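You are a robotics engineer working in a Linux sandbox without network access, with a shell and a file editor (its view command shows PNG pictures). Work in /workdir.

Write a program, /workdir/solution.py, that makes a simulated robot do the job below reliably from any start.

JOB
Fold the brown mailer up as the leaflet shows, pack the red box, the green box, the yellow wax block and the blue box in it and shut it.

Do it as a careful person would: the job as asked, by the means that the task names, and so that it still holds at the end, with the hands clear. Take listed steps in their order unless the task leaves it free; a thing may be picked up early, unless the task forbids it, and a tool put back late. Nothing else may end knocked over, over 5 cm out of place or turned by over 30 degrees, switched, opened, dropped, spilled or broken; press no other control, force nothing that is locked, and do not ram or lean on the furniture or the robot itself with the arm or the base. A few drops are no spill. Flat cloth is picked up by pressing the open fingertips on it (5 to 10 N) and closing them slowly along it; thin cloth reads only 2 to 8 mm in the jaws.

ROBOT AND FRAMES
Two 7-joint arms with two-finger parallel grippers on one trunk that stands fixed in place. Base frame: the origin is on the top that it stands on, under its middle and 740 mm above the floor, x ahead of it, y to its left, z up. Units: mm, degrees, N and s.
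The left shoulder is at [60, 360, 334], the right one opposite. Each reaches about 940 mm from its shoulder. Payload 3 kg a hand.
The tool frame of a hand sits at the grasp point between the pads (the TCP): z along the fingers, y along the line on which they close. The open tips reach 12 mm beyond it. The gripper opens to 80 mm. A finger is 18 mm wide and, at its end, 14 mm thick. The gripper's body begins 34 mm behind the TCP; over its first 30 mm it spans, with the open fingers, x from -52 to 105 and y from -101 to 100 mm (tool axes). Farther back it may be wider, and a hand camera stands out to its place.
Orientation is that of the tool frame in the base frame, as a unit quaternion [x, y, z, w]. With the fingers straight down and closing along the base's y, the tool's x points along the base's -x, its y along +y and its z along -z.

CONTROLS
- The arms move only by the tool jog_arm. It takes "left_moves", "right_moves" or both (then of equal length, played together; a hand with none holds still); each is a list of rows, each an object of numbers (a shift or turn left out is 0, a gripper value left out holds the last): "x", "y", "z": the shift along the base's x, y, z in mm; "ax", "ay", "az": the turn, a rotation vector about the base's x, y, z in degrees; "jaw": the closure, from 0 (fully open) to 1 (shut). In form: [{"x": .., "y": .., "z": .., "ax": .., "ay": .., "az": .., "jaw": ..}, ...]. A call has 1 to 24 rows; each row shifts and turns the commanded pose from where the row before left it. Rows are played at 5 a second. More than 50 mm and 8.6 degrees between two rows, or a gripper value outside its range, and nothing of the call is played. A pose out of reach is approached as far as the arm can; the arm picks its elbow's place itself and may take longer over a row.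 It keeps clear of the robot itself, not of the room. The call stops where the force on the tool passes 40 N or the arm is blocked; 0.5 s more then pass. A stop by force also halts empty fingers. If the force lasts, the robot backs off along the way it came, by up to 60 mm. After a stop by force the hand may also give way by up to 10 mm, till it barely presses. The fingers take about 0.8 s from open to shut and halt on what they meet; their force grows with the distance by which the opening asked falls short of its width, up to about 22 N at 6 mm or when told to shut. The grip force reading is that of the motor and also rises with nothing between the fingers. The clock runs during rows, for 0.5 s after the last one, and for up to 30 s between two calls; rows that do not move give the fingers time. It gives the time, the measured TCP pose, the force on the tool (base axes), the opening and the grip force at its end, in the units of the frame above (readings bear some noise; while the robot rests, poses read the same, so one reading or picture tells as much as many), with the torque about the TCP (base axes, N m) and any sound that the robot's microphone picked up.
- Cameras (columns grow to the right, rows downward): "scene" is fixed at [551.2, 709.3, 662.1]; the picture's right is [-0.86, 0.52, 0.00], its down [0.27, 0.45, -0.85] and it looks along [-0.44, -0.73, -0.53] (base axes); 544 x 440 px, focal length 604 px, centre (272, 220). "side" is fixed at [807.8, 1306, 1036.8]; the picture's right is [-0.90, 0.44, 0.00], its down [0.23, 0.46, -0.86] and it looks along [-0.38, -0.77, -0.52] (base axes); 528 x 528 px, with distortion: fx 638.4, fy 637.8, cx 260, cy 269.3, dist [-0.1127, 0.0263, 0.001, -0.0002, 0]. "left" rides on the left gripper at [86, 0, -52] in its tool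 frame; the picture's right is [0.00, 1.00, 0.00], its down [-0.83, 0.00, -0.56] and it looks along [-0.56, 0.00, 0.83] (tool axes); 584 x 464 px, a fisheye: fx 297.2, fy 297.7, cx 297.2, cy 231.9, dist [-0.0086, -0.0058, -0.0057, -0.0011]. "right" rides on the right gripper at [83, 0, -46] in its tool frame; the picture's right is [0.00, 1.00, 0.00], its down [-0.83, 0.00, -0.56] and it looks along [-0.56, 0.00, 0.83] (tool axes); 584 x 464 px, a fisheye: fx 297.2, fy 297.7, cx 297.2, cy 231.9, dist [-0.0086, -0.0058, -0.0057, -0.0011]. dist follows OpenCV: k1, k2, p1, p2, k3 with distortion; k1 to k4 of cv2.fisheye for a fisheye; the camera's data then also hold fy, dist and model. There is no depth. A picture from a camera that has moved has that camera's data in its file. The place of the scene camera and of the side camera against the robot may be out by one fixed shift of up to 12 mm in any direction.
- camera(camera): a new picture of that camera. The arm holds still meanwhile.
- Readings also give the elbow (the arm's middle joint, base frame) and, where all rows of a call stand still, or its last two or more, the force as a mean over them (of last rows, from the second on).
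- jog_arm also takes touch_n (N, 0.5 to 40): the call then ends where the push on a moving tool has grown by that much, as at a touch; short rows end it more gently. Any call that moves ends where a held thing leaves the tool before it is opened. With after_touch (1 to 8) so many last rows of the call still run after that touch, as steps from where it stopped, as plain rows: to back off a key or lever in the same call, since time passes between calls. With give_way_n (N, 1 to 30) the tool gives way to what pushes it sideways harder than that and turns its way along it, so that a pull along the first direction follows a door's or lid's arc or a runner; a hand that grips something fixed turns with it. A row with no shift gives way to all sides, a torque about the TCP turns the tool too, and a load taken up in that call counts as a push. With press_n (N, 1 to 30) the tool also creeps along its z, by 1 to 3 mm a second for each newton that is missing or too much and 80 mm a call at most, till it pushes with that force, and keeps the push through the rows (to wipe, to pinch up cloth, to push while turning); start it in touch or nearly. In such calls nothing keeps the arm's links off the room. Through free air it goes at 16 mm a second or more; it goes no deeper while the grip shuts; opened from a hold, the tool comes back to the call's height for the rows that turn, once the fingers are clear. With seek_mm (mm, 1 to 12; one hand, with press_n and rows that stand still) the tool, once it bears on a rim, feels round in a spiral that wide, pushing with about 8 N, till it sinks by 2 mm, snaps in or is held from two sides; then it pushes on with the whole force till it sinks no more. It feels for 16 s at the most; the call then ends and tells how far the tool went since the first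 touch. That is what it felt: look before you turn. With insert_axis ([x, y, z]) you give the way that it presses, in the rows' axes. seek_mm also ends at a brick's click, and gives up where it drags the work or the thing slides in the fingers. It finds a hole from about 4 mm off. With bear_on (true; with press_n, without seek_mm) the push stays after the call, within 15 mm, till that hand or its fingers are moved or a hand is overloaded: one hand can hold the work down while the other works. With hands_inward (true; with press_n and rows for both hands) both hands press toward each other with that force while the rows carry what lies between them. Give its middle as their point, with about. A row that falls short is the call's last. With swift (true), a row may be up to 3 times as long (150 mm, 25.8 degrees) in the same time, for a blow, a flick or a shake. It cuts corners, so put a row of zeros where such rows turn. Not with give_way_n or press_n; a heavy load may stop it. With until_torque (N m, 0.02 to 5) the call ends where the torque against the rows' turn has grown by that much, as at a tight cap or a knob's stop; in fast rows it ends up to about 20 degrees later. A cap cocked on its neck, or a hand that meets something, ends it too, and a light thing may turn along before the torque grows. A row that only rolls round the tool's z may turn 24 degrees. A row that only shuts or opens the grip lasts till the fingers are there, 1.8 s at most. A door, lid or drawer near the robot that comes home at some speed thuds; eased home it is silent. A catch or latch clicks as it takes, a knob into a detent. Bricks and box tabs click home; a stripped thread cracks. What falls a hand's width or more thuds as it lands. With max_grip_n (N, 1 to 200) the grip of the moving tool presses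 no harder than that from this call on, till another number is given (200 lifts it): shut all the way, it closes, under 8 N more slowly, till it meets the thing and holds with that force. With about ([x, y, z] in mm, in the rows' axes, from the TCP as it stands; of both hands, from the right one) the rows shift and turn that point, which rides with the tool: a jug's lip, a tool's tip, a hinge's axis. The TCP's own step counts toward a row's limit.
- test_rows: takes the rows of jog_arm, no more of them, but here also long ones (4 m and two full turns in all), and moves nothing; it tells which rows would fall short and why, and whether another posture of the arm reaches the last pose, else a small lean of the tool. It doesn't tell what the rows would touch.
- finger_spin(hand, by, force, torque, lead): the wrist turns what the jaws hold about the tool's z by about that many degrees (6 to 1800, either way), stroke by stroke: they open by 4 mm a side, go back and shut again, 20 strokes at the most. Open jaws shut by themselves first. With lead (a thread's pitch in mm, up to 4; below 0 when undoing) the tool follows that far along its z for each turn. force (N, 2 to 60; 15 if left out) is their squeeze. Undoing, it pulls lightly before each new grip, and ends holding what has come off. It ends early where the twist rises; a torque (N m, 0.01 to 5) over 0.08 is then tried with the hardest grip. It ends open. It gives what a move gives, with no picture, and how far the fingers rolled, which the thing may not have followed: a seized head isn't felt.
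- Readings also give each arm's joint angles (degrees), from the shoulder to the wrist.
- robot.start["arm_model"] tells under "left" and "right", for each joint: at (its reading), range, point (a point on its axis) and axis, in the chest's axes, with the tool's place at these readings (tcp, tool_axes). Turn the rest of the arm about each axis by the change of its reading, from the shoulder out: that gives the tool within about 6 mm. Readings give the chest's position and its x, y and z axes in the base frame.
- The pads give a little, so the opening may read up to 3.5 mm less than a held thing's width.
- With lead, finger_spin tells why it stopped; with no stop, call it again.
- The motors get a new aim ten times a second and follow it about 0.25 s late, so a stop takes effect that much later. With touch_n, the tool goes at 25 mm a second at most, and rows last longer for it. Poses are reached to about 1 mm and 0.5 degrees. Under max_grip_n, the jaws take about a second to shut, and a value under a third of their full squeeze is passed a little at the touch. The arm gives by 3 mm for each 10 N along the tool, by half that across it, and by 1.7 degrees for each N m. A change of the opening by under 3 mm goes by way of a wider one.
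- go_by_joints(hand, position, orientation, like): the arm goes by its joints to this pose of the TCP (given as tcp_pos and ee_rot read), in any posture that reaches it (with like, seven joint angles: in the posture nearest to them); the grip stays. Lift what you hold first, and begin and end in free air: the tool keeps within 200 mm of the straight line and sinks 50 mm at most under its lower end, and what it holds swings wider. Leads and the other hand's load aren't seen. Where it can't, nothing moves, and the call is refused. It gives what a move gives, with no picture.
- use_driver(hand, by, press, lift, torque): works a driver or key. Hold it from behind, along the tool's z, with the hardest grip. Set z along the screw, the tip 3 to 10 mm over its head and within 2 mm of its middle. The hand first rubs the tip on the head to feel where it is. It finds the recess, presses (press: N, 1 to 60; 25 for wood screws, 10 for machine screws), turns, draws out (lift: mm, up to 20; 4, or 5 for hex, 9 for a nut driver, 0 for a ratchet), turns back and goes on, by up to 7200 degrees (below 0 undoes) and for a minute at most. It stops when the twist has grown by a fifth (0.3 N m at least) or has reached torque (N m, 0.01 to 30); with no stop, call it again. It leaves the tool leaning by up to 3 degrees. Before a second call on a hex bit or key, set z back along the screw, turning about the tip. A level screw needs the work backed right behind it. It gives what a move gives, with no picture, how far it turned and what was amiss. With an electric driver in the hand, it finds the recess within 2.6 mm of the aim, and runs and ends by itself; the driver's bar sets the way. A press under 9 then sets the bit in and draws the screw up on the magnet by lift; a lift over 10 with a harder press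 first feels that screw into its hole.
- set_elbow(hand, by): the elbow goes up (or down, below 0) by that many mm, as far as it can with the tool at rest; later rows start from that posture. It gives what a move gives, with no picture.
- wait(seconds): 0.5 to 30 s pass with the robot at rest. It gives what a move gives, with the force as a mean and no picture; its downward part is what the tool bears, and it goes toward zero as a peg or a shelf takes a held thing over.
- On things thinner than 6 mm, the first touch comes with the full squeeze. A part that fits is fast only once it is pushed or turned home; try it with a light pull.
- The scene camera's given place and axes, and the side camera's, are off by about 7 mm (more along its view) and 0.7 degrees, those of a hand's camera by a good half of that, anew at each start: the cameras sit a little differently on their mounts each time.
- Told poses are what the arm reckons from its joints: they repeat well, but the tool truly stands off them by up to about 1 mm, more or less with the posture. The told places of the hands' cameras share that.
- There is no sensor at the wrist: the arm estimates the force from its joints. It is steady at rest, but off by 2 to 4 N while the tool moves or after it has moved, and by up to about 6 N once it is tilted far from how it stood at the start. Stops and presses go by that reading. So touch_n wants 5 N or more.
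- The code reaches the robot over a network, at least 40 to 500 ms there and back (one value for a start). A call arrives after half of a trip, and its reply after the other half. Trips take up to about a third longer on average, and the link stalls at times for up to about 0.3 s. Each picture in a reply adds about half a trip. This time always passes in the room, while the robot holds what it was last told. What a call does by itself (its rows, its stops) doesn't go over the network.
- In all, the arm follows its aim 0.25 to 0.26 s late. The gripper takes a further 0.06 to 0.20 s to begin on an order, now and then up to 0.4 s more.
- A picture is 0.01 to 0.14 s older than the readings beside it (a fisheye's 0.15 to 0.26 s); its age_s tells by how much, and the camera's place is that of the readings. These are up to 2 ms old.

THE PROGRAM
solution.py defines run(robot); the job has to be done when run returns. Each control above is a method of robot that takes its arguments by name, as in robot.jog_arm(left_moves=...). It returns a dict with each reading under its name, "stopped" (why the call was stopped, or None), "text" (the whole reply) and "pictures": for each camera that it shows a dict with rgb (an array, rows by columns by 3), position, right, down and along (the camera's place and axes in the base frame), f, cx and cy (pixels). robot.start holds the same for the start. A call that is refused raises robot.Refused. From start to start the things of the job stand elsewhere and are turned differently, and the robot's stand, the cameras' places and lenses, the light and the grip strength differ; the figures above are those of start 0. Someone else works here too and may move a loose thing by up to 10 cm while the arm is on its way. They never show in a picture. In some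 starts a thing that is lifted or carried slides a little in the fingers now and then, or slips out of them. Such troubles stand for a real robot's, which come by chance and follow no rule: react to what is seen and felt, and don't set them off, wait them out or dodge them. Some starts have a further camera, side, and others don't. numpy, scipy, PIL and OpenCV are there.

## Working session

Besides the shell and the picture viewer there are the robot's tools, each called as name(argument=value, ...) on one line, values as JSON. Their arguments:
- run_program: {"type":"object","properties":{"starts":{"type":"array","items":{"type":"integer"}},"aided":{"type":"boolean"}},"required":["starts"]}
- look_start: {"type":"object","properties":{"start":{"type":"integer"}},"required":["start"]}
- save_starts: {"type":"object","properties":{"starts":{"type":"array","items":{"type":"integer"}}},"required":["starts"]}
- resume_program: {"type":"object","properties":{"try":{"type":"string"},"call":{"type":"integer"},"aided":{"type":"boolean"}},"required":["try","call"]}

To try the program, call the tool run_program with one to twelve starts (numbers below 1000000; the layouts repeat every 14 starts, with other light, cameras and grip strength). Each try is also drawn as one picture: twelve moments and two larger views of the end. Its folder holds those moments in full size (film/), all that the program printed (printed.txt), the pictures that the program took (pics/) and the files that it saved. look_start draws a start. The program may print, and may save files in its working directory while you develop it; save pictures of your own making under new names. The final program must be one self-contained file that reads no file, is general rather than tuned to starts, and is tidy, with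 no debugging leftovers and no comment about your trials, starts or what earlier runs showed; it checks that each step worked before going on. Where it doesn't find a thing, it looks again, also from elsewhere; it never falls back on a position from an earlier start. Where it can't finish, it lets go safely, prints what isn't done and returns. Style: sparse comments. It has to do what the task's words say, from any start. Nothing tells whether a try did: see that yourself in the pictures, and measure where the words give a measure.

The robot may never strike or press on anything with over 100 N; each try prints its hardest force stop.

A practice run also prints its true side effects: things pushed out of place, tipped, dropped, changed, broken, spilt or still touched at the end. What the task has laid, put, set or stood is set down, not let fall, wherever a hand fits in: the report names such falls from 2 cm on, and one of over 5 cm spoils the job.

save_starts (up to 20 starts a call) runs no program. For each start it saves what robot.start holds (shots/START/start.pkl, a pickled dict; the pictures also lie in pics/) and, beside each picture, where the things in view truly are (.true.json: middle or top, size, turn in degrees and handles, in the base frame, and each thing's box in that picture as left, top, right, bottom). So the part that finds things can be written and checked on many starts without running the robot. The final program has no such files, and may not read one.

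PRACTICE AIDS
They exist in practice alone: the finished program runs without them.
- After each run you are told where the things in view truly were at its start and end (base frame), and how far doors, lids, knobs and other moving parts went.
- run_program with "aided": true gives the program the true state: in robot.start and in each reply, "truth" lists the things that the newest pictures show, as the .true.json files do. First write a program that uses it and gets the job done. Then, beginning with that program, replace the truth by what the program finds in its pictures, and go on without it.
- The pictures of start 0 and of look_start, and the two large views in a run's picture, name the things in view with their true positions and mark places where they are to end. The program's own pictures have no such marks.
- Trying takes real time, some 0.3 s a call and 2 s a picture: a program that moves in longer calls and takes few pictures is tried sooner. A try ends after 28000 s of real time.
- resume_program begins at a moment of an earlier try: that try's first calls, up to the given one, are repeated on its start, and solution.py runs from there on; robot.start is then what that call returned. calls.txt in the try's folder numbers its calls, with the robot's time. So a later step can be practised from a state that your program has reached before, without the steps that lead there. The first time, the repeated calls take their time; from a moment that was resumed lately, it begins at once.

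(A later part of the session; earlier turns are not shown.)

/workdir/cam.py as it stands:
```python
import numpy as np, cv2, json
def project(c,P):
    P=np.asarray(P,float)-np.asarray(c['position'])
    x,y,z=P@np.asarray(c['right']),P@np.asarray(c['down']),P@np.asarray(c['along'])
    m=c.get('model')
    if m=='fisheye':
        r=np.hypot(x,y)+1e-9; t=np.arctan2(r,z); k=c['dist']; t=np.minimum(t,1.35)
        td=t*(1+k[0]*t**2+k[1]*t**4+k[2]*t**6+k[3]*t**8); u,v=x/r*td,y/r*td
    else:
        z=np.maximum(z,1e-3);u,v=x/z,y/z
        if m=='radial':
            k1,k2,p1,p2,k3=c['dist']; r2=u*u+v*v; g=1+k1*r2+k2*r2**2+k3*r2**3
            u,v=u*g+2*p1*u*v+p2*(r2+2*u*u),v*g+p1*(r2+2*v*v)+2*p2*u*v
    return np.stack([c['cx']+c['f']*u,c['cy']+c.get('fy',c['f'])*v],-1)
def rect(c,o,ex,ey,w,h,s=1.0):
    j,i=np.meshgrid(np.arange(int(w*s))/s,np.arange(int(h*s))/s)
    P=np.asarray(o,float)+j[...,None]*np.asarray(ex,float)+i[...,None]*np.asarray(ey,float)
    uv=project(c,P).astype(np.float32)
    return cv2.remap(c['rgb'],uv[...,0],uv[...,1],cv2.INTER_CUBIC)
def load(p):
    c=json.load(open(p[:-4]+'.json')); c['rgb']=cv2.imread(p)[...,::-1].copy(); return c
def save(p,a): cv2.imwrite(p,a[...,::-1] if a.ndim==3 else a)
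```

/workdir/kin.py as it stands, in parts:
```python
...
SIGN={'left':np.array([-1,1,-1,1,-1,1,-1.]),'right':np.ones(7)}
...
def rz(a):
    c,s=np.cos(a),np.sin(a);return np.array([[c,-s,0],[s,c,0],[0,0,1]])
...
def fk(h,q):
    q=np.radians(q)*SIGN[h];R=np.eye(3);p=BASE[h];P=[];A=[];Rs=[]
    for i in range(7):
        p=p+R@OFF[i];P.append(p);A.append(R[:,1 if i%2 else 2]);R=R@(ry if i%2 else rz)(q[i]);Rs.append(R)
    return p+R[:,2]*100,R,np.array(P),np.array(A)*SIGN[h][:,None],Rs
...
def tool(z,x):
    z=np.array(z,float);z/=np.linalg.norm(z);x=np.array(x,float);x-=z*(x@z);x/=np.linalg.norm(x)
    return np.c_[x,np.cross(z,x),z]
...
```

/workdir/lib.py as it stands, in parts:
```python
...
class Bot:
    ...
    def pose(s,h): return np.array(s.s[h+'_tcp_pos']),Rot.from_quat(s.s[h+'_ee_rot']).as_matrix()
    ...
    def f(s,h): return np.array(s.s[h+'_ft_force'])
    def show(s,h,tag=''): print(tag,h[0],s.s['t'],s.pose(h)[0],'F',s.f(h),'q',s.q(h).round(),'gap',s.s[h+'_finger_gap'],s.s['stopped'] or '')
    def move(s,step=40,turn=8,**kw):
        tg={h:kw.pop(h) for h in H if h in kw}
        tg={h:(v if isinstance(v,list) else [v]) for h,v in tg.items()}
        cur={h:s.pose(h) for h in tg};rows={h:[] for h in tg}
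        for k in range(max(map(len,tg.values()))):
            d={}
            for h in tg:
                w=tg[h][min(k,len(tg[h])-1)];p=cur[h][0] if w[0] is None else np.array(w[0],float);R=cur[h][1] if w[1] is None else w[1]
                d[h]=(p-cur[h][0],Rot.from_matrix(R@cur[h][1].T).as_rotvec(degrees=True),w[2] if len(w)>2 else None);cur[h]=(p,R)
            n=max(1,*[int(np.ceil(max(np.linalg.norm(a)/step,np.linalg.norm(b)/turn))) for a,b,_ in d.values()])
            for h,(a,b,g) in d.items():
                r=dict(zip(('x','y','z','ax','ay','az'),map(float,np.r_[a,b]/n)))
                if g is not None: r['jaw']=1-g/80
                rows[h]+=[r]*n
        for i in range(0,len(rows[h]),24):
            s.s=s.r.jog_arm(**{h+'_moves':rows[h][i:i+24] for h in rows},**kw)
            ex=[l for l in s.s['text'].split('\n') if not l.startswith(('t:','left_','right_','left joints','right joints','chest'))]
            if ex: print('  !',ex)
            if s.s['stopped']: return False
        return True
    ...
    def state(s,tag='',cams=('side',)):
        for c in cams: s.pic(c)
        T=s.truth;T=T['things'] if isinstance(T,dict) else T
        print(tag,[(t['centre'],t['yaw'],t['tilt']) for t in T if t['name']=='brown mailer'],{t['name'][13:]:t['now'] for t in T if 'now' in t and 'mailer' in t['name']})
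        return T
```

View /workdir/v/a.png

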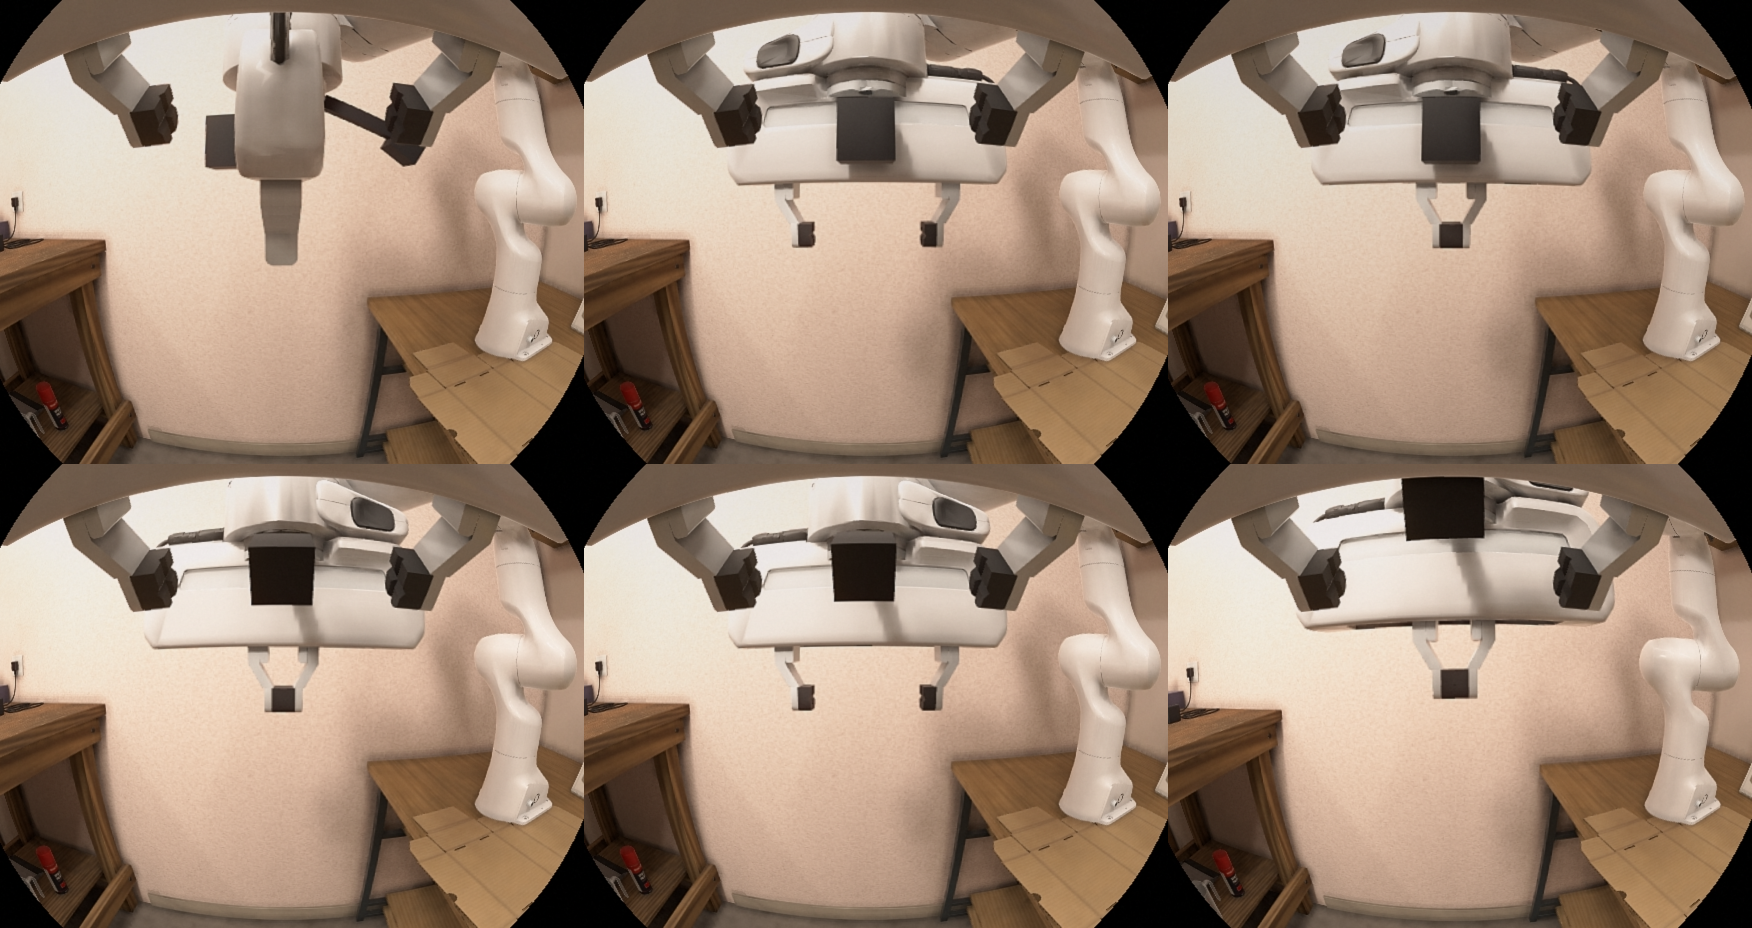

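View /workdir/v/b.png

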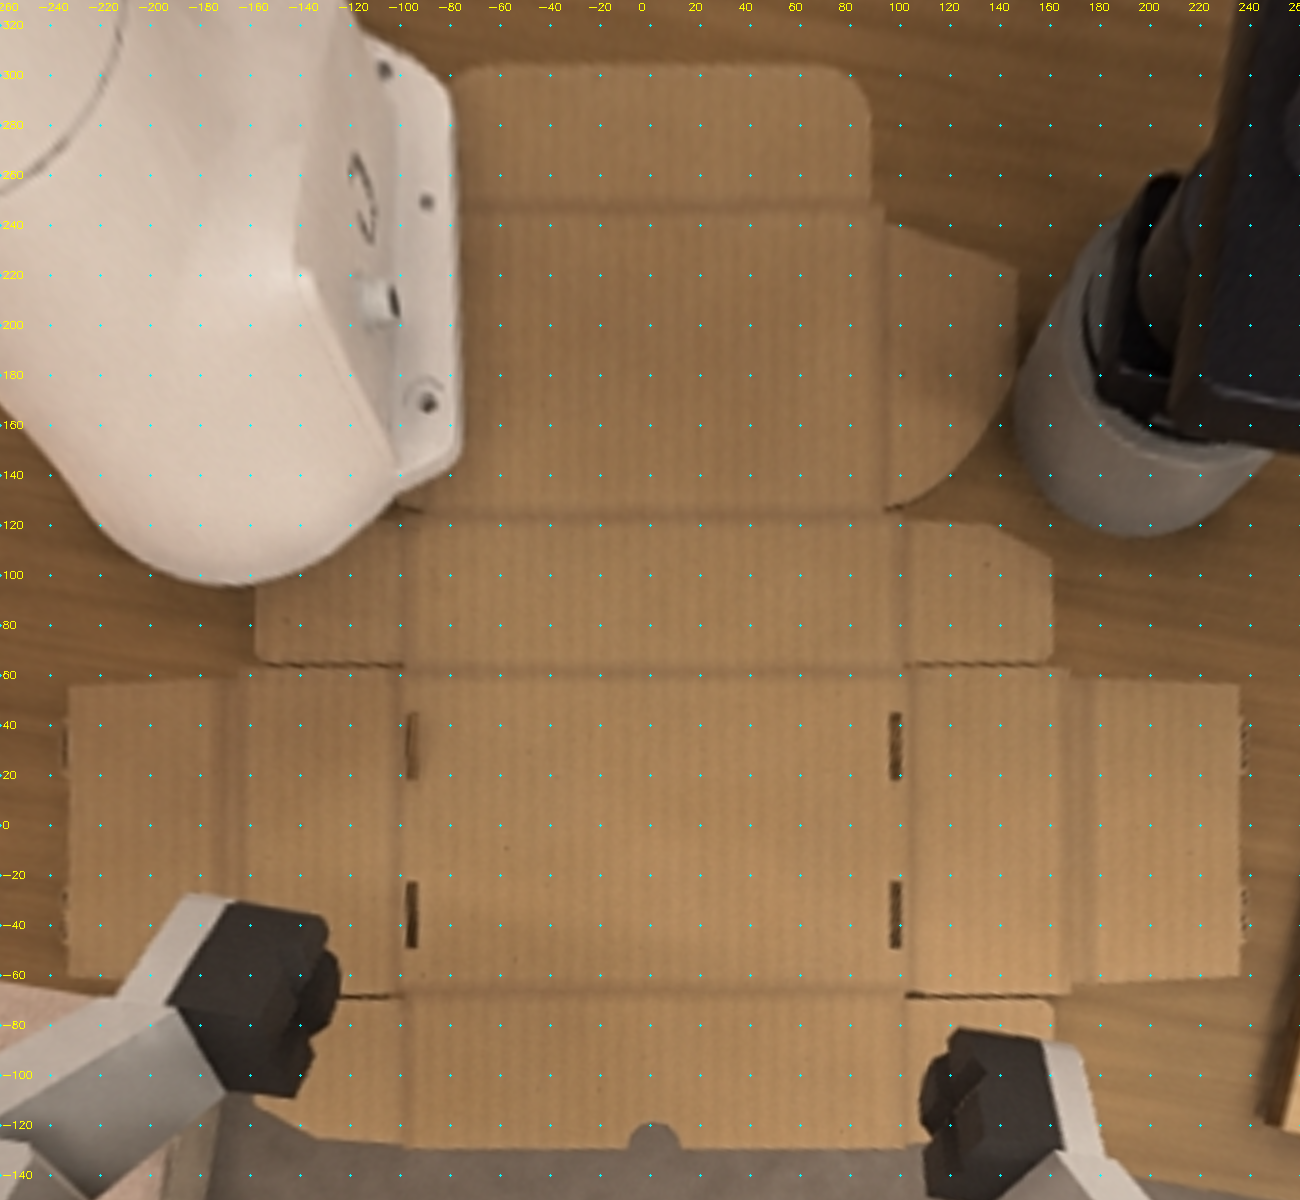

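```bash
cd /workdir
cat > col.py <<'E'
from kin import *
# link index (frame after joint i), a, b, radius
LINKS=[(0,[0,0,-200],[0,0,-100],58),(0,[0,-75,0],[0,75,0],57),(0,[0,0,-130],[0,-70,0],57),
(1,[0,70,0],[0,0,130],57),(1,[0,0,130],[0,0,230],57),(2,[0,0,-80],[82.5,55,0],55),
(3,[0,-60,0],[0,60,0],52),(3,[0,-55,0],[-82.5,0,80],55),(3,[-82.5,0,80],[-82.5,0,170],57),
(4,[0,30,-200],[0,85,-120],35),(4,[0,85,-120],[0,85,-20],35),(4,[0,0,0],[0,80,0],50),
(5,[0,0,0],[-88,0,0],47),(5,[-88,0,-40],[-88,0,60],46)]
HAND=[([0,0,-132],[0,-85,-132],24),([0,-80,-56],[0,80,-56],23),([0,-72,-76],[0,72,-76],29),([-34,0,-60],[-34,0,-74],24),([30,0,-92],[92,0,-64],7),([90,0,-58],[91,0,-58],19)]
def handcaps(p,R,g=0):
    C=[(p+R@a,p+R@b,r) for a,b,r in HAND]
    for s in (-1,1):
        C+=[(p+R@[0,s*(g/2+6),3],p+R@[0,s*(g/2+6),-6],9),(p+R@[0,s*(g/2+6),-6],p+R@[0,s*(g/2+17),-28],10)]
    return C
def caps(h,q,g=0):
    p,R,P,A,Rs=fk(h,q)
    return [(P[i]+Rs[i]@a,P[i]+Rs[i]@b,r) for i,a,b,r in LINKS]+handcaps(p,R,g)
a_=np.array
FIX=[(a_([0,0,0.]),a_([0,0,45.]),52),(a_([-85,0,110.]),a_([45,0,110.]),32),(a_([0,0,110.]),a_([-70,0,800.]),19)]
for s in (-1,1): FIX+=[(a_([60,s*360,0.]),a_([60,s*360,140.]),66),(a_([-10,s*360,0.]),a_([20,s*360,0.]),92)]
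def pack(C): return np.array([c[0] for c in C]),np.array([c[1] for c in C]),np.array([c[2] for c in C])
def dist(C1,C2):
    a,b,r=[x[:,None] for x in pack(C1)];c,d,q=[x[None] for x in pack(C2)]
    u,v,w=b-a,d-c,a-c;dot=lambda x,y:(x*y).sum(-1)
    A,B,C,D,E=dot(u,u),dot(u,v),dot(v,v),dot(u,w),dot(v,w)
    s=np.clip((B*E-C*D)/(A*C-B*B+1e-6),0,1);t=np.clip((B*s+E)/C,0,1);s=np.clip((B*t-D)/A,0,1)
    return np.linalg.norm(w+s[...,None]*u-t[...,None]*v,axis=-1)-r-q
def draw(c,C,im,k=1,col=(0,255,0)):
    import cv2;from cam import project
    rs=np.random.RandomState(0).randn(150,3);rs/=np.linalg.norm(rs,axis=1)[:,None]
    for a,b,r in C:
        uv=project(c,np.vstack([a+rs*r,b+rs*r]))*k
        cv2.polylines(im,[cv2.convexHull(np.clip(uv,-3000,3000).astype(np.int32))],True,col,1)
E
cat > t.py <<'E'
from cam import *
from col import *
import pickle
ims=[]
for s,n in [(0,'side'),(12,'side'),(13,'scene'),(1,'side')]:
    d=pickle.load(open(f'shots/{s}/start.pkl','rb'));c=d['pictures'][n]
    im=np.zeros((740,760,3),np.uint8);a=cv2.resize(c['rgb'],None,fx=1.4,fy=1.4)[:740,:760];im[:a.shape[0],:a.shape[1]]=a
    for h in SIGN: draw(c,caps(h,d[h+'_joint angles'],80),im,1.4)
    draw(c,FIX,im,1.4,(255,0,0));ims.append(im)
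save('v/a.png',np.vstack([np.hstack(ims[:2]),np.hstack(ims[2:])]))
E
python3 t.py
```

```text
(no output)
```

View /workdir/v/a.png

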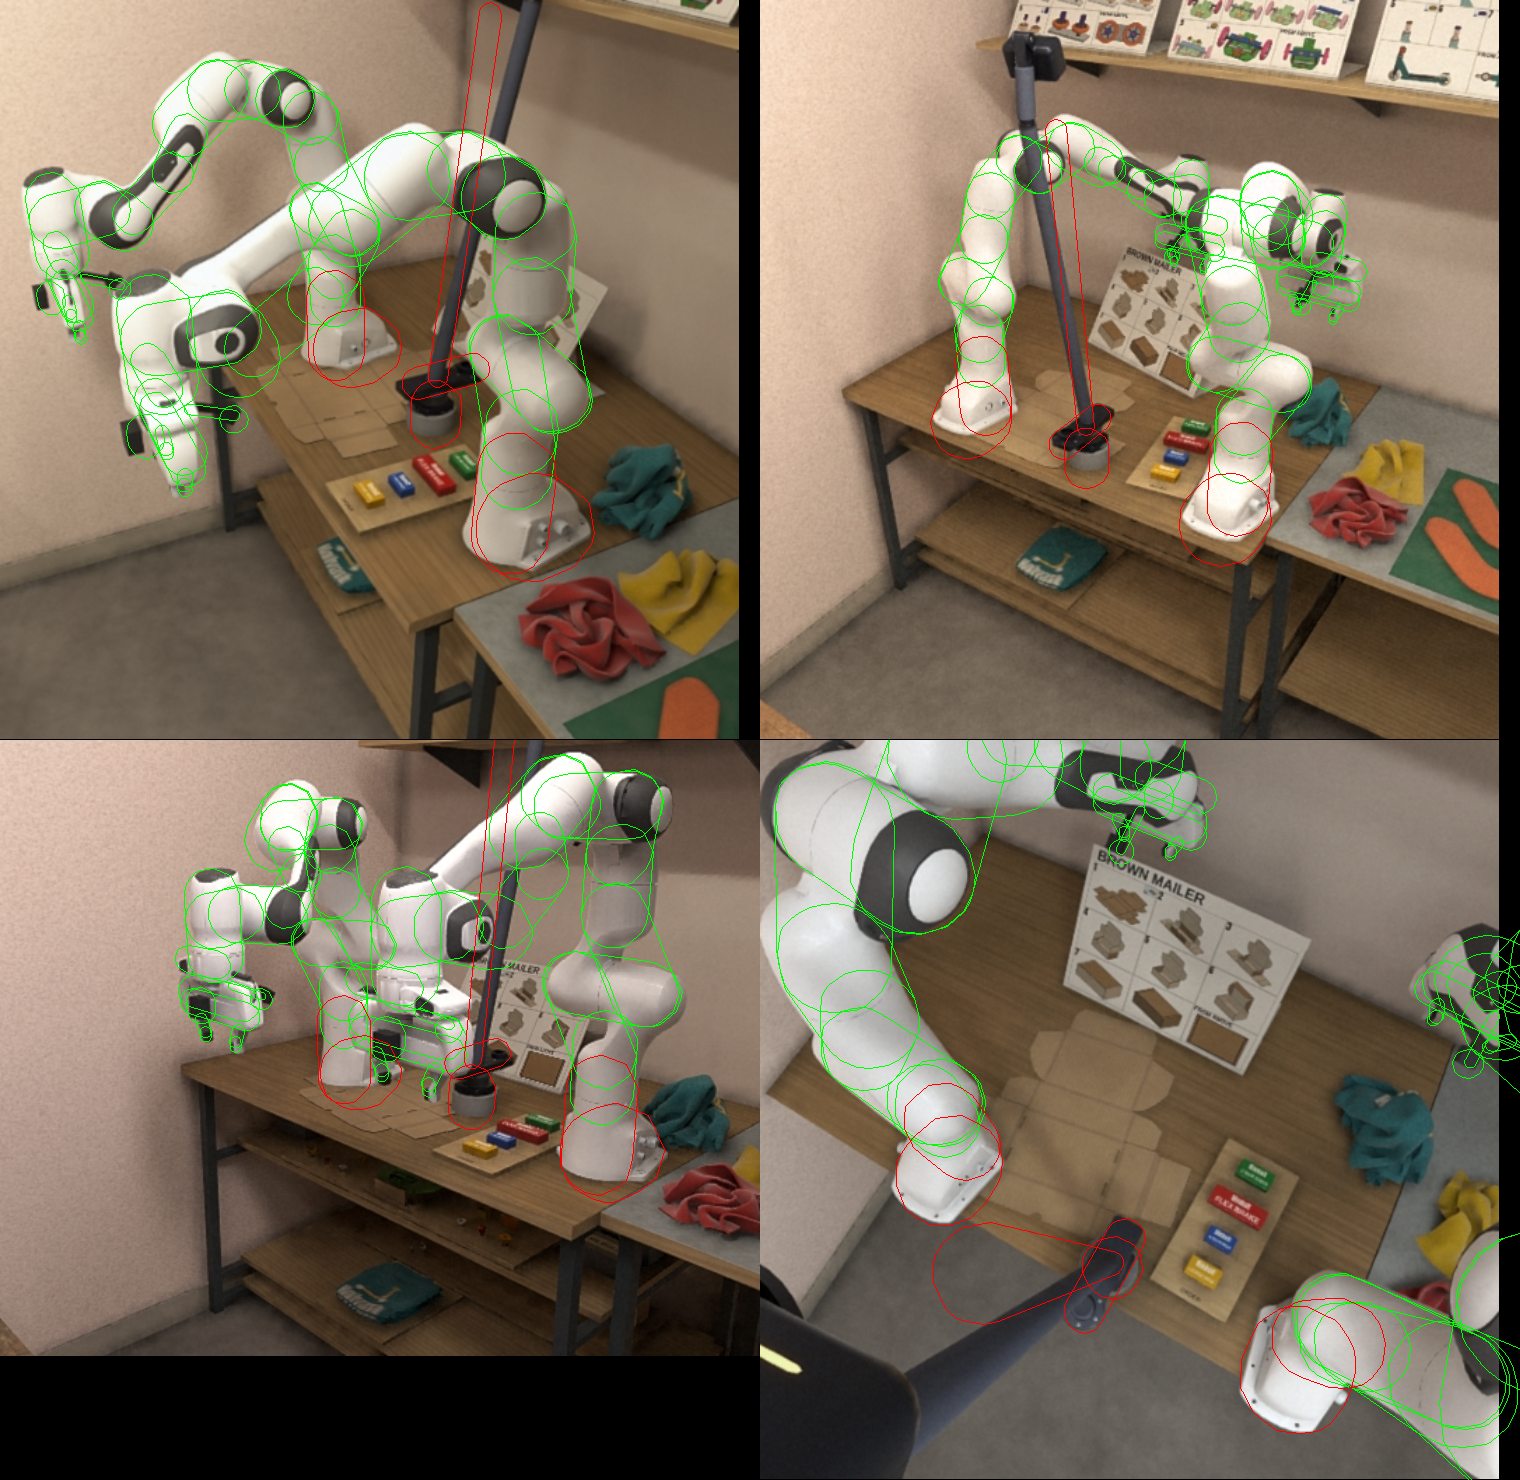

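```bash
cd /workdir; python3 - <<'E'
s=open('col.py').read()
s=s.replace("def handcaps(p,R,g=0):\n","def handcaps(p,R,g=0,h='right'):\n    R=R*[1,SIGN[h][0],1]\n")
s=s.replace("    return [(P[i]+Rs[i]@a,P[i]+Rs[i]@b,r) for i,a,b,r in LINKS]+handcaps(p,R,g)","    Rs=[r*[1,SIGN[h][0],1] for r in Rs]\n    return [(P[i]+Rs[i]@a,P[i]+Rs[i]@b,r) for i,a,b,r in LINKS]+handcaps(p,R,g,h)")
s=s.replace("[-70,0,800.]","[-125,0,820.]")
open('col.py','w').write(s)
s=open('lib.py').read()
s=s.replace("'chest'))]","'chest','stops so'))]")
s+='''
class Frame:
    def __init__(s,x,y,yaw): s.o=np.array([x,y,0.]);s.R=rz(np.radians(yaw));s.yaw=yaw
    def p(s,*a): return s.o+s.R@np.array(a[0] if len(a)==1 else a,float)
    def t(s,z,x): return s.R@tool(z,x)
    def inv(s,p): return s.R.T@(np.array(p)-s.o)
'''
open('lib.py','w').write(s)
E
cat > solution.py <<'E'
import sys;sys.path.insert(0,'/workdir')
from lib import *
def run(robot):
    b=Bot(robot);M=Frame(200,-164,99.7)
    R=tool([0,-.35,-1],[0,1,0])
    b.move(left=[([400,100,250],R,0),(M.p(60,0,60),R),(M.p(60,0,25),R)],right=([550,-300,250],None,0));b.show('left')
    b.move(left=(M.p(60,0,5),R),touch_n=6,step=2);b.show('left')
    b.s=robot.wait(seconds=.5);b.show('left')
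    p=b.pose('left')[0]
    for i in range(4):
        b.s=robot.jog_arm(left_moves=[{'x':3,'y':1.5}]*5,press_n=8);b.show('left');b.state(cams=('scene',))
    b.state(cams=('left',))
E
```

```text
(no output)
```

run_program(starts=[10], aided=true)

```text
start 10: the program ran to its end; ended at 15 s after 12 calls; force stops 0; side effects: mailer is still touched; picture: runs/005_start10/film.png
truly, at the start (base frame, mm): brown mailer middle [200.0, -164.0, 2.0], turned 100.0 degrees; red box middle [92.0, 183.0, 22.0], turned 87.0 degrees; brown mailer inside top [196.0, -164.0, 3.0], turned 100.0 degrees; green box middle [25.0, 187.0, 22.0], turned 87.0 degrees; yellow wax block middle [224.0, 175.0, 21.0], turned 87.0 degrees; blue box middle [159.0, 179.0, 21.0], turned 87.0 degrees; brown mailer front wall middle [293.0, -148.0, 2.0], turned to 0.0 degrees (shut 90.0, open 0.0); brown mailer left front ear middle [314.0, -275.0, 2.0], turned to -0.0 degrees (shut 90.0, open 0.0); brown mailer right front ear middle [271.0, -21.0, 2.0], turned to -0.0 degrees (shut 90.0, open 0.0); brown mailer left outer wall middle [222.0, -297.0, 2.0], turned to 0.0 degrees (shut 90.0, open 0.0)
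truly, at the end (base frame, mm): brown mailer middle [232.0, -153.0, 2.0], turned 98.0 degrees; red box middle [92.0, 183.0, 22.0], turned 87.0 degrees; brown mailer inside top [228.0, -153.0, 3.0], turned 98.0 degrees; green box middle [25.0, 187.0, 22.0], turned 87.0 degrees; yellow wax block middle [224.0, 175.0, 21.0], turned 87.0 degrees; blue box middle [159.0, 179.0, 21.0], turned 87.0 degrees; brown mailer right outer wall middle [213.0, -19.0, 2.0], turned to 0.0 degrees (shut 90.0, open 0.0); brown mailer right front ear middle [307.0, -12.0, 2.0], turned to 0.0 degrees (shut 90.0, open 0.0); brown mailer front wall middle [326.0, -140.0, 2.0], turned to 0.0 degrees (shut 90.0, open 0.0); brown mailer right wall top middle [208.0, 16.0, 2.0], turned to -0.0 degrees (shut 90.0, open 0.0); brown mailer right inner wall middle [204.0, 50.0, 2.0], turned to -0.0 degrees (shut 90.0, open 0.0); brown mailer right back ear middle [121.0, -38.0, 2.0], turned to 0.0 degrees (shut 90.0, open 0.0); brown mailer back wall middle [137.0, -166.0, 2.0], turned to 0.0 degrees (shut 90.0, open 0.0); brown mailer left outer wall middle [250.0, -286.0, 2.0], turned to 0.0 degrees (shut 90.0, open 0.0); brown mailer left front ear middle [343.0, -267.0, 2.0], turned to -0.0 degrees (shut 90.0, open 0.0); brown mailer right lid wing middle [27.0, -64.0, 2.0], turned to 0.0 degrees (shut 90.0, open 0.0)
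truly, parts that move: brown mailer front wall turns from 90 (shut) to 0 (open) degrees: 0 at the start, 0 to 0 on the way, 0 at the end; brown mailer left front ear turns from 90 (shut) to 0 (open) degrees: -0 at the start, -0 to -0 on the way, -0 at the end; brown mailer right front ear turns from 90 (shut) to 0 (open) degrees: -0 at the start, -0 to -0 on the way, 0 at the end; brown mailer left outer wall turns from 90 (shut) to 0 (open) degrees: 0 at the start, 0 to 0 on the way, 0 at the end; brown mailer right outer wall turns from 90 (shut) to 0 (open) degrees: 0 at the start, 0 to 0 on the way, 0 at the end; brown mailer right wall top turns from 90 (shut) to 0 (open) degrees: 0 at the start, 0 to 0 on the way, -0 at the end; brown mailer back wall turns from 90 (shut) to 0 (open) degrees: -0 at the start, -0 to -0 on the way, 0 at the end; brown mailer right back ear turns from 90 (shut) to 0 (open) degrees: 0 at the start, 0 to 0 on the way, 0 at the end
 l 5.4 [ 190.4 -104.5   24.8] F [ 0.3 -0.7  3.2] q [ 43.  37.  40. 138.  69. -18. -88.] gap 0.0 
  ! ["stopped in row 6 (left hand): the force on the tool changed by as much as was asked; the commanded pose now lies on the row's line, as far along as the tool got"]
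 l 7.0 [ 189.9 -104.1   17.5] F [-0.2 -1.   3.7] q [ 41.  40.  42. 138.  66. -21. -86.] gap 0.0 stopped in row 6 (left hand): the force on the tool changed by as much as was asked; the commanded pose now lies on the row's line, as far along as the tool got
 l 8.1 [ 190.  -104.2   17.5] F [-0.5 -0.7  3.4] q [ 41.  40.  42. 138.  65. -21. -86.] gap 0.0 
 l 9.7 [204.7 -97.6  17.5] F [-1.9  0.5  9.9] q [ 38.  39.  42. 138.  64. -20. -86.] gap 0.0 
 [([206.0, -162.0, 2.0], 99.0, 0)] {'right outer wall': 0.0, 'front wall': 0.0, 'right wall top': -0.0, 'right front ear': 0.0, 'right back ear': 0.0, 'back wall': 0.0, 'right inner wall': -0.0, 'left outer wall': 0.0, 'right lid wing': 0.0, 'lid': -0.0}
 l 11.3 [219.2 -90.5  17.3] F [-3.8 -1.1 11.4] q [ 36.  38.  41. 139.  62. -19. -86.] gap 0.0 
 [([214.0, -159.0, 2.0], 99.0, 0)] {'right outer wall': 0.0, 'right front ear': 0.0, 'front wall': 0.0, 'right wall top': -0.0, 'right back ear': 0.0, 'back wall': -0.0, 'right inner wall': -0.0, 'left outer wall': 0.0, 'left front ear': -0.0, 'right lid wing': 0.0}
 l 12.9 [234.4 -82.4  17.3] F [-2.5 -3.4 10.8] q [ 34.  38.  41. 140.  61. -18. -87.] gap 0.0 
 [([223.0, -155.0, 2.0], 98.0, 0)] {'right outer wall': 0.0, 'right front ear': 0.0, 'right wall top': -0.0, 'front wall': 0.0, 'right back ear': 0.0, 'right inner wall': -0.0, 'back wall': -0.0, 'left outer wall': -0.0, 'left front ear': -0.0, 'right lid wing': 0.0}
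 l 14.6 [249.5 -75.3  17.2] F [-1.1 -0.5 11.8] q [ 32.  37.  41. 140.  59. -17. -88.] gap 0.0 
 [([232.0, -153.0, 2.0], 98.0, 0)] {'right outer wall': 0.0, 'right front ear': 0.0, 'front wall': 0.0, 'right wall top': -0.0, 'right inner wall': -0.0, 'right back ear': 0.0, 'back wall': 0.0, 'left outer wall': 0.0, 'left front ear': -0.0, 'right lid wing': 0.0}
 [([232.0, -153.0, 2.0], 98.0, 0)] {'right outer wall': 0.0, 'right front ear': 0.0, 'front wall': 0.0, 'right wall top': -0.0, 'right inner wall': -0.0, 'right back ear': 0.0, 'back wall': 0.0, 'left outer wall': 0.0, 'left front ear': -0.0, 'right lid wing': 0.0}
```

```bash
cd /workdir; python3 - <<'E'
s=open('lib.py').read()
s=s.replace("s.s['stopped'] or '')","'STOP' if s.s['stopped'] else '')")
s=s.replace("if ex: print('  !',ex)","if ex: print('  !',[e.split('; the commanded')[0] for e in ex])")
s=s.replace("""{t['name'][13:]:t['now'] for t in T if 'now' in t and 'mailer' in t['name']})""","""' '.join(''.join(w[0] for w in t['name'][13:].split())+'=%d'%round(t['now']) for t in sorted(T,key=lambda t:t['name']) if 'now' in t and 'mailer' in t['name']))""")
open('lib.py','w').write(s)
E
cat > solution.py <<'E'
import sys;sys.path.insert(0,'/workdir')
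from lib import *
def run(robot):
    b=Bot(robot);M=Frame(232,-153,98)
    R=tool([0,-.35,-1],[0,1,0])
    b.move(left=[(M.p(60,-26,80),R),(M.p(220,20,120),R)])
    Rr=M.t([0,1,-1],[0,-1,0])
    b.move(right=[(M.p(-30,-220,100),M.t([0,1,-.5],[0,1,1]))]);b.show('right')
    Rr=M.t([0,1,-.5],[0,1,1]);tip=Rr[:,2]*12
    def arc(a,r=50,off=12): 
        a=np.radians(a);return M.p(-30,-63.5-r*np.cos(a)-off*np.sin(a),1.5+r*np.sin(a)-off*np.cos(a))-tip
    b.move(right=[(arc(0,90,30),Rr),(arc(0,50,30),Rr)],step=20);b.show('right')
    for a in (20,45,70,90):
        b.move(right=[(arc(a-10),Rr),(arc(a),Rr)],step=5);b.show('right');b.state(a,cams=('left',))
    b.move(right=(arc(90,50,90),Rr),step=10);b.state('rel',cams=('left',))
    robot.wait(seconds=5);b.state('rel',cams=('left',))
E
```

```text
(no output)
```

resume_program(try="005_start10", call=12, aided=true)

```text
start 10: the program ran to its end; ended at 36 s after 15 calls; force stops 0; side effects: none; picture: runs/006_start10/film.png
truly, at the start (base frame, mm): brown mailer middle [200.0, -164.0, 2.0], turned 100.0 degrees; red box middle [92.0, 183.0, 22.0], turned 87.0 degrees; brown mailer inside top [196.0, -164.0, 3.0], turned 100.0 degrees; green box middle [25.0, 187.0, 22.0], turned 87.0 degrees; yellow wax block middle [224.0, 175.0, 21.0], turned 87.0 degrees; blue box middle [159.0, 179.0, 21.0], turned 87.0 degrees; brown mailer front wall middle [293.0, -148.0, 2.0], turned to 0.0 degrees (shut 90.0, open 0.0); brown mailer left front ear middle [314.0, -275.0, 2.0], turned to -0.0 degrees (shut 90.0, open 0.0); brown mailer right front ear middle [271.0, -21.0, 2.0], turned to -0.0 degrees (shut 90.0, open 0.0); brown mailer left outer wall middle [222.0, -297.0, 2.0], turned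 to 0.0 degrees (shut 90.0, open 0.0)
truly, at the end (base frame, mm): brown mailer middle [197.0, -156.0, 2.0], turned 97.0 degrees; red box middle [92.0, 183.0, 22.0], turned 87.0 degrees; brown mailer inside top [193.0, -157.0, 3.0], turned 97.0 degrees; green box middle [25.0, 187.0, 22.0], turned 87.0 degrees; yellow wax block middle [224.0, 175.0, 21.0], turned 87.0 degrees; blue box middle [159.0, 179.0, 21.0], turned 87.0 degrees; brown mailer right inner wall middle [172.0, 46.0, 2.0], turned to 0.2 degrees (shut 90.0, open 0.0); brown mailer front wall middle [292.0, -145.0, 2.0], turned to 0.5 degrees (shut 90.0, open 0.0); brown mailer right wall top middle [176.0, 12.0, 2.0], turned to 0.2 degrees (shut 90.0, open 0.0); brown mailer right outer wall middle [181.0, -22.0, 2.0], turned to 0.2 degrees (shut 90.0, open 0.0); brown mailer left front ear middle [306.0, -273.0, 2.0], turned to -0.0 degrees (shut 90.0, open 0.0); brown mailer right front ear middle [275.0, -17.0, 2.0], turned to 0.4 degrees (shut 90.0, open 0.0); order board middle [129.0, 181.0, 6.0], turned 87.0 degrees; brown mailer right back ear middle [88.0, -40.0, 2.0], turned to -0.0 degrees (shut 90.0, open 0.0); brown mailer left outer wall middle [214.0, -290.0, 2.0], turned to 0.3 degrees (shut 90.0, open 0.0); brown mailer left wall top middle [218.0, -325.0, 2.0], turned to 0.1 degrees (shut 90.0, open 0.0)
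truly, parts that move: brown mailer front wall turns from 90 (shut) to 0 (open) degrees: 0 at the start, 0 to 0.5 on the way, 0.5 at the end; brown mailer left front ear turns from 90 (shut) to 0 (open) degrees: -0 at the start, -0 to -0 on the way, -0 at the end; brown mailer right front ear turns from 90 (shut) to 0 (open) degrees: -0 at the start, -0 to 0.4 on the way, 0.4 at the end; brown mailer left outer wall turns from 90 (shut) to 0 (open) degrees: 0 at the start, 0 to 0.3 on the way, 0.3 at the end; brown mailer right outer wall turns from 90 (shut) to 0 (open) degrees: 0 at the start, 0 to 0.2 on the way, 0.2 at the end; brown mailer right wall top turns from 90 (shut) to 0 (open) degrees: 0 at the start, 0 to 0.2 on the way, 0.2 at the end; brown mailer back wall turns from 90 (shut) to 0 (open) degrees: -0 at the start, -0 to -0 on the way, 0 at the end; brown mailer right back ear turns from 90 (shut) to 0 (open) degrees: 0 at the start, 0 to 0 on the way, -0 at the end
 r 18.9 [ 453.7 -151.8  100.7] F [0.9 1.7 2.9] q [ 18.  42.   4.  98.  11. 102.  10.] gap 0.0 
 r 21.2 [ 359.6 -165.9  -23.7] F [2.3 0.7 1.7] q [ 20.  48.   5. 113.  12.  81.   8.] gap 0.0 
 r 23.4 [ 360.4 -165.4   12.9] F [2.  0.5 1.9] q [ 19.  43.   5. 116.  12.  84.   9.] gap 0.0 
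20 [([230.0, -152.0, 15.0], 98.0, 4)] fw=0 lfe=0 low=0 lwt=0 rbe=0 rfe=0 riw=0 row=0 rwt=0
 r 25.0 [ 353.6 -166.4   33.8] F [ 2.3  1.2 -0.1] q [ 19.  39.   6. 119.  12.  84.   9.] gap 0.0 
45 [([223.0, -153.0, 29.0], 98.0, 7)] fw=0 lfe=0 low=0 lwt=0 rbe=0 rfe=0 riw=0 row=0 rwt=0
 r 26.7 [ 337.3 -168.    50. ] F [1.2 2.1 1.2] q [ 19.  35.   6. 123.  13.  84.   9.] gap 0.0 
70 [([208.0, -154.0, 39.0], 98.0, 10)] fw=0 lfe=0 low=0 lwt=0 rbe=0 rfe=0 riw=0 row=0 rwt=0
 r 28.1 [ 320.6 -171.    56.1] F [4.5 1.8 1.2] q [ 20.  33.   6. 127.  13.  82.   9.] gap 0.0 
90 [([191.0, -156.0, 43.0], 97.0, 10)] fw=0 lfe=0 low=0 lwt=0 rbe=0 rfe=0 riw=0 row=0 rwt=0
rel [([197.0, -156.0, 2.0], 97.0, 0)] fw=0 lfe=0 low=0 lwt=0 rbe=0 rfe=0 riw=0 row=0 rwt=0
rel [([197.0, -156.0, 2.0], 97.0, 0)] fw=0 lfe=0 low=0 lwt=0 rbe=0 rfe=0 riw=0 row=0 rwt=0
```

```bash
cd /workdir
cat > solution.py <<'E'
import sys;sys.path.insert(0,'/workdir')
from lib import *
def run(robot):
    b=Bot(robot);M=Frame(232,-153,98)
    R=M.t([-.5,0,-1],[0,1,0])
    b.move(left=[(M.p(60,-26,50),None),(M.p(60,35,50),R),(M.p(60,35,25),R)])
    b.s=robot.jog_arm(left_moves=[{}]*6,press_n=15,bear_on=True,insert_axis=[0,0,-1]);b.show('left')
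    b.move(right=[(M.p(-30,-220,100),M.t([0,1,-.5],[0,1,1]))]);b.show('right')
    def arc(a,r=50,off=12): 
        t=np.radians(np.interp(a,[0,60,150],[27,27,70]))
        Rr=M.t([0,np.cos(t),-np.sin(t)],[0,1,1]);tip=Rr[:,2]*3
        a=np.radians(a);return M.p(-50,-63.5-r*np.cos(a)-off*np.sin(a),1.5+r*np.sin(a)-off*np.cos(a))-tip,Rr
    b.move(right=[arc(0,90,30),arc(0,50,30)],step=20);b.show('right')
    a0=0
    for a in (20,-10,45,0,70,20,90,40,110,50,130,70):
        b.move(right=[arc(x) for x in np.linspace(a0,a,8)[1:]]+[(None,None)]*2,step=10);b.show('right');b.state(a,cams=('right','scene'));a0=a
        if a==40:
            for i in range(2):robot.wait(seconds=5);b.state('rel',cams=('right',))
    for i in range(3):robot.wait(seconds=5);b.state('rel',cams=('right',))
E
```

```text
(no output)
```

resume_program(try="005_start10", call=12, aided=true)

```text
start 10: the program ran to its end; ended at 85 s after 50 calls; force stops 0; side effects: mailer is still touched; picture: runs/007_start10/film.png
truly, at the start (base frame, mm): brown mailer middle [200.0, -164.0, 2.0], turned 100.0 degrees; red box middle [92.0, 183.0, 22.0], turned 87.0 degrees; brown mailer inside top [196.0, -164.0, 3.0], turned 100.0 degrees; green box middle [25.0, 187.0, 22.0], turned 87.0 degrees; yellow wax block middle [224.0, 175.0, 21.0], turned 87.0 degrees; blue box middle [159.0, 179.0, 21.0], turned 87.0 degrees; brown mailer front wall middle [293.0, -148.0, 2.0], turned to 0.0 degrees (shut 90.0, open 0.0); brown mailer left front ear middle [314.0, -275.0, 2.0], turned to -0.0 degrees (shut 90.0, open 0.0); brown mailer right front ear middle [271.0, -21.0, 2.0], turned to -0.0 degrees (shut 90.0, open 0.0); brown mailer left outer wall middle [222.0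, -297.0, 2.0], turned to 0.0 degrees (shut 90.0, open 0.0)
truly, at the end (base frame, mm): brown mailer middle [219.0, -159.0, 2.0], turned 88.0 degrees; red box middle [92.0, 183.0, 22.0], turned 87.0 degrees; brown mailer inside top [215.0, -159.0, 3.0], turned 88.0 degrees; green box middle [25.0, 187.0, 22.0], turned 87.0 degrees; yellow wax block middle [224.0, 175.0, 21.0], turned 87.0 degrees; blue box middle [159.0, 179.0, 21.0], turned 87.0 degrees; brown mailer front wall middle [301.0, -162.0, 27.0], turned to 56.0 degrees (shut 90.0, open 0.0); brown mailer right outer wall middle [223.0, -24.0, 2.0], turned to 0.4 degrees (shut 90.0, open 0.0); brown mailer back wall middle [123.0, -156.0, 2.0], turned to 0.0 degrees (shut 90.0, open 0.0); brown mailer right back ear middle [129.0, -27.0, 2.0], turned to 0.7 degrees (shut 90.0, open 0.0); brown mailer left front ear middle [296.0, -290.0, 27.0], turned to -0.0 degrees (shut 90.0, open 0.0); brown mailer right wall top middle [224.0, 11.0, 2.0], turned to -0.0 degrees (shut 90.0, open 0.0); brown mailer right front ear middle [304.0, -33.0, 27.0], turned to 0.0 degrees (shut 90.0, open 0.0); brown mailer right inner wall middle [225.0, 45.0, 2.0], turned to -0.0 degrees (shut 90.0, open 0.0); brown mailer left outer wall middle [215.0, -294.0, 2.0], turned to 0.0 degrees (shut 90.0, open 0.0); brown mailer lid middle [30.0, -153.0, 2.0], turned to -0.0 degrees (shut 90.0, open 0.0)
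truly, parts that move: brown mailer front wall turns from 90 (shut) to 0 (open) degrees: 0 at the start, 0 to 110.5 on the way, 56 at the end; brown mailer left front ear turns from 90 (shut) to 0 (open) degrees: -0 at the start, -0 to -0 on the way, -0 at the end; brown mailer right front ear turns from 90 (shut) to 0 (open) degrees: -0 at the start, -0 to -0 on the way, 0 at the end; brown mailer left outer wall turns from 90 (shut) to 0 (open) degrees: 0 at the start, 0 to 0 on the way, 0 at the end; brown mailer right outer wall turns from 90 (shut) to 0 (open) degrees: 0 at the start, 0 to 1.9 on the way, 0.4 at the end; brown mailer right wall top turns from 90 (shut) to 0 (open) degrees: -0 at the start, -0 to -0 on the way, -0 at the end; brown mailer right inner wall turns from 90 (shut) to 0 (open) degrees: -0 at the start, -0 to -0 on the way, -0 at the end; brown mailer right back ear turns from 90 (shut) to 0 (open) degrees: 0 at the start, 0 to 0.7 on the way, 0.7 at the end
79.   7.] gap 0.0 
-10 [([231.0, -154.0, 2.0], 97.0, 0)] bw=0 fw=1 lfe=0 low=0 l=0 rbe=0 rfe=0 riw=0 row=0 rwt=0
 r 32.9 [ 349.  -187.8   29.9] F [ 6.   0.  -0.3] q [ 18.  38.   5. 122.  11.  82.   7.] gap 0.0 
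45 [([229.0, -154.0, 11.0], 97.0, 9)] bw=9 fw=15 lfe=0 low=0 l=0 rbe=0 rfe=0 riw=0 row=1 rwt=0
 r 35.5 [ 353.2 -185.9   -9.6] F [2.9 1.9 0.9] q [ 18.  44.   5. 118.  11.  80.   7.] gap 0.0 
0 [([230.0, -153.0, 2.0], 97.0, 0)] bw=0 fw=5 lfe=0 low=0 l=0 rbe=0 rfe=0 riw=0 row=1 rwt=0
 r 38.0 [ 334.2 -190.    46.3] F [ 8.2  0.4 -1.3] q [ 18.  31.   5. 129.  12.  77.   8.] gap 0.0 
70 [([225.0, -156.0, 15.0], 95.0, 12)] bw=12 fw=23 lfe=0 low=0 l=0 rbe=0 rfe=0 riw=0 row=2 rwt=0
 r 40.6 [ 353.2 -185.5    8.1] F [2.2 1.7 1.5] q [ 19.  42.   4. 119.  11.  81.   7.] gap 0.0 
20 [([229.0, -154.0, 4.0], 96.0, 2)] bw=2 fw=14 lfe=0 low=0 l=0 rbe=0 rfe=0 riw=0 row=1 rwt=0
 r 43.1 [ 318.2 -192.7   54.2] F [10.4 -2.7 -0.8] q [ 20.  22.   5. 140.  13.  66.   8.] gap 0.0 
90 [([219.0, -157.0, 12.0], 91.0, 9)] bw=9 fw=50 lfe=0 low=0 l=0 rbe=0 rfe=0 riw=0 row=2 rwt=0
 r 45.7 [ 347.1 -186.    25.3] F [1.  1.5 0.1] q [ 19.  39.   4. 122.  11.  82.   7.] gap 0.0 
40 [([226.0, -155.0, 3.0], 93.0, 1)] bw=1 fw=30 lfe=0 low=0 l=0 rbe=1 rfe=0 riw=0 row=1 rwt=0
rel [([226.0, -155.0, 3.0], 93.0, 1)] bw=1 fw=30 lfe=0 low=0 l=0 rbe=1 rfe=0 riw=0 row=1 rwt=0
rel [([226.0, -155.0, 3.0], 93.0, 1)] bw=1 fw=30 lfe=0 low=0 l=0 rbe=1 rfe=0 riw=0 row=1 rwt=0
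 r 59.5 [ 299.9 -194.6   55.4] F [ 6.  -1.   0.6] q [ 22.  15.   6. 150.  14.  54.   8.] gap 0.0 
110 [([220.0, -158.0, 3.0], 90.0, 1)] bw=2 fw=90 lfe=0 low=0 lwt=0 rbe=1 rfe=0 riw=0 row=1 rwt=0
 r 62.0 [ 343.9 -186.5   33.3] F [1.6 1.5 2.4] q [ 19.  37.   5. 123.  11.  82.   7.] gap 0.0 
50 [([222.0, -157.0, 2.0], 90.0, 0)] bw=0 fw=45 lfe=0 low=0 l=0 rbe=1 rfe=0 riw=0 row=1 rwt=0
 r 65.8 [ 281.8 -197.1   52.1] F [5.7 4.1 3.3] q [ 23.   9.   8. 159.  16.  40.   9.] gap 0.0 
130 [([219.0, -159.0, 2.0], 88.0, 0)] bw=0 fw=110 lfe=0 low=0 lwt=0 rbe=1 rfe=0 riw=0 row=0 rwt=0
 r 68.3 [ 331.6 -189.2   44.6] F [2.3 1.5 1.6] q [ 19.  31.   5. 129.  11.  77.   8.] gap 0.0 
70 [([219.0, -159.0, 2.0], 88.0, 0)] bw=0 fw=56 lfe=0 low=0 l=0 rbe=1 rfe=0 riw=0 row=0 rwt=0
rel [([219.0, -159.0, 2.0], 88.0, 0)] bw=0 fw=56 lfe=0 low=0 l=0 rbe=1 rfe=0 riw=0 row=0 rwt=0
rel [([219.0, -159.0, 2.0], 88.0, 0)] bw=0 fw=56 lfe=0 low=0 l=0 rbe=1 rfe=0 riw=0 row=0 rwt=0
rel [([219.0, -159.0, 2.0], 88.0, 0)] bw=0 fw=56 lfe=0 low=0 l=0 rbe=1 rfe=0 riw=0 row=0 rwt=0
```

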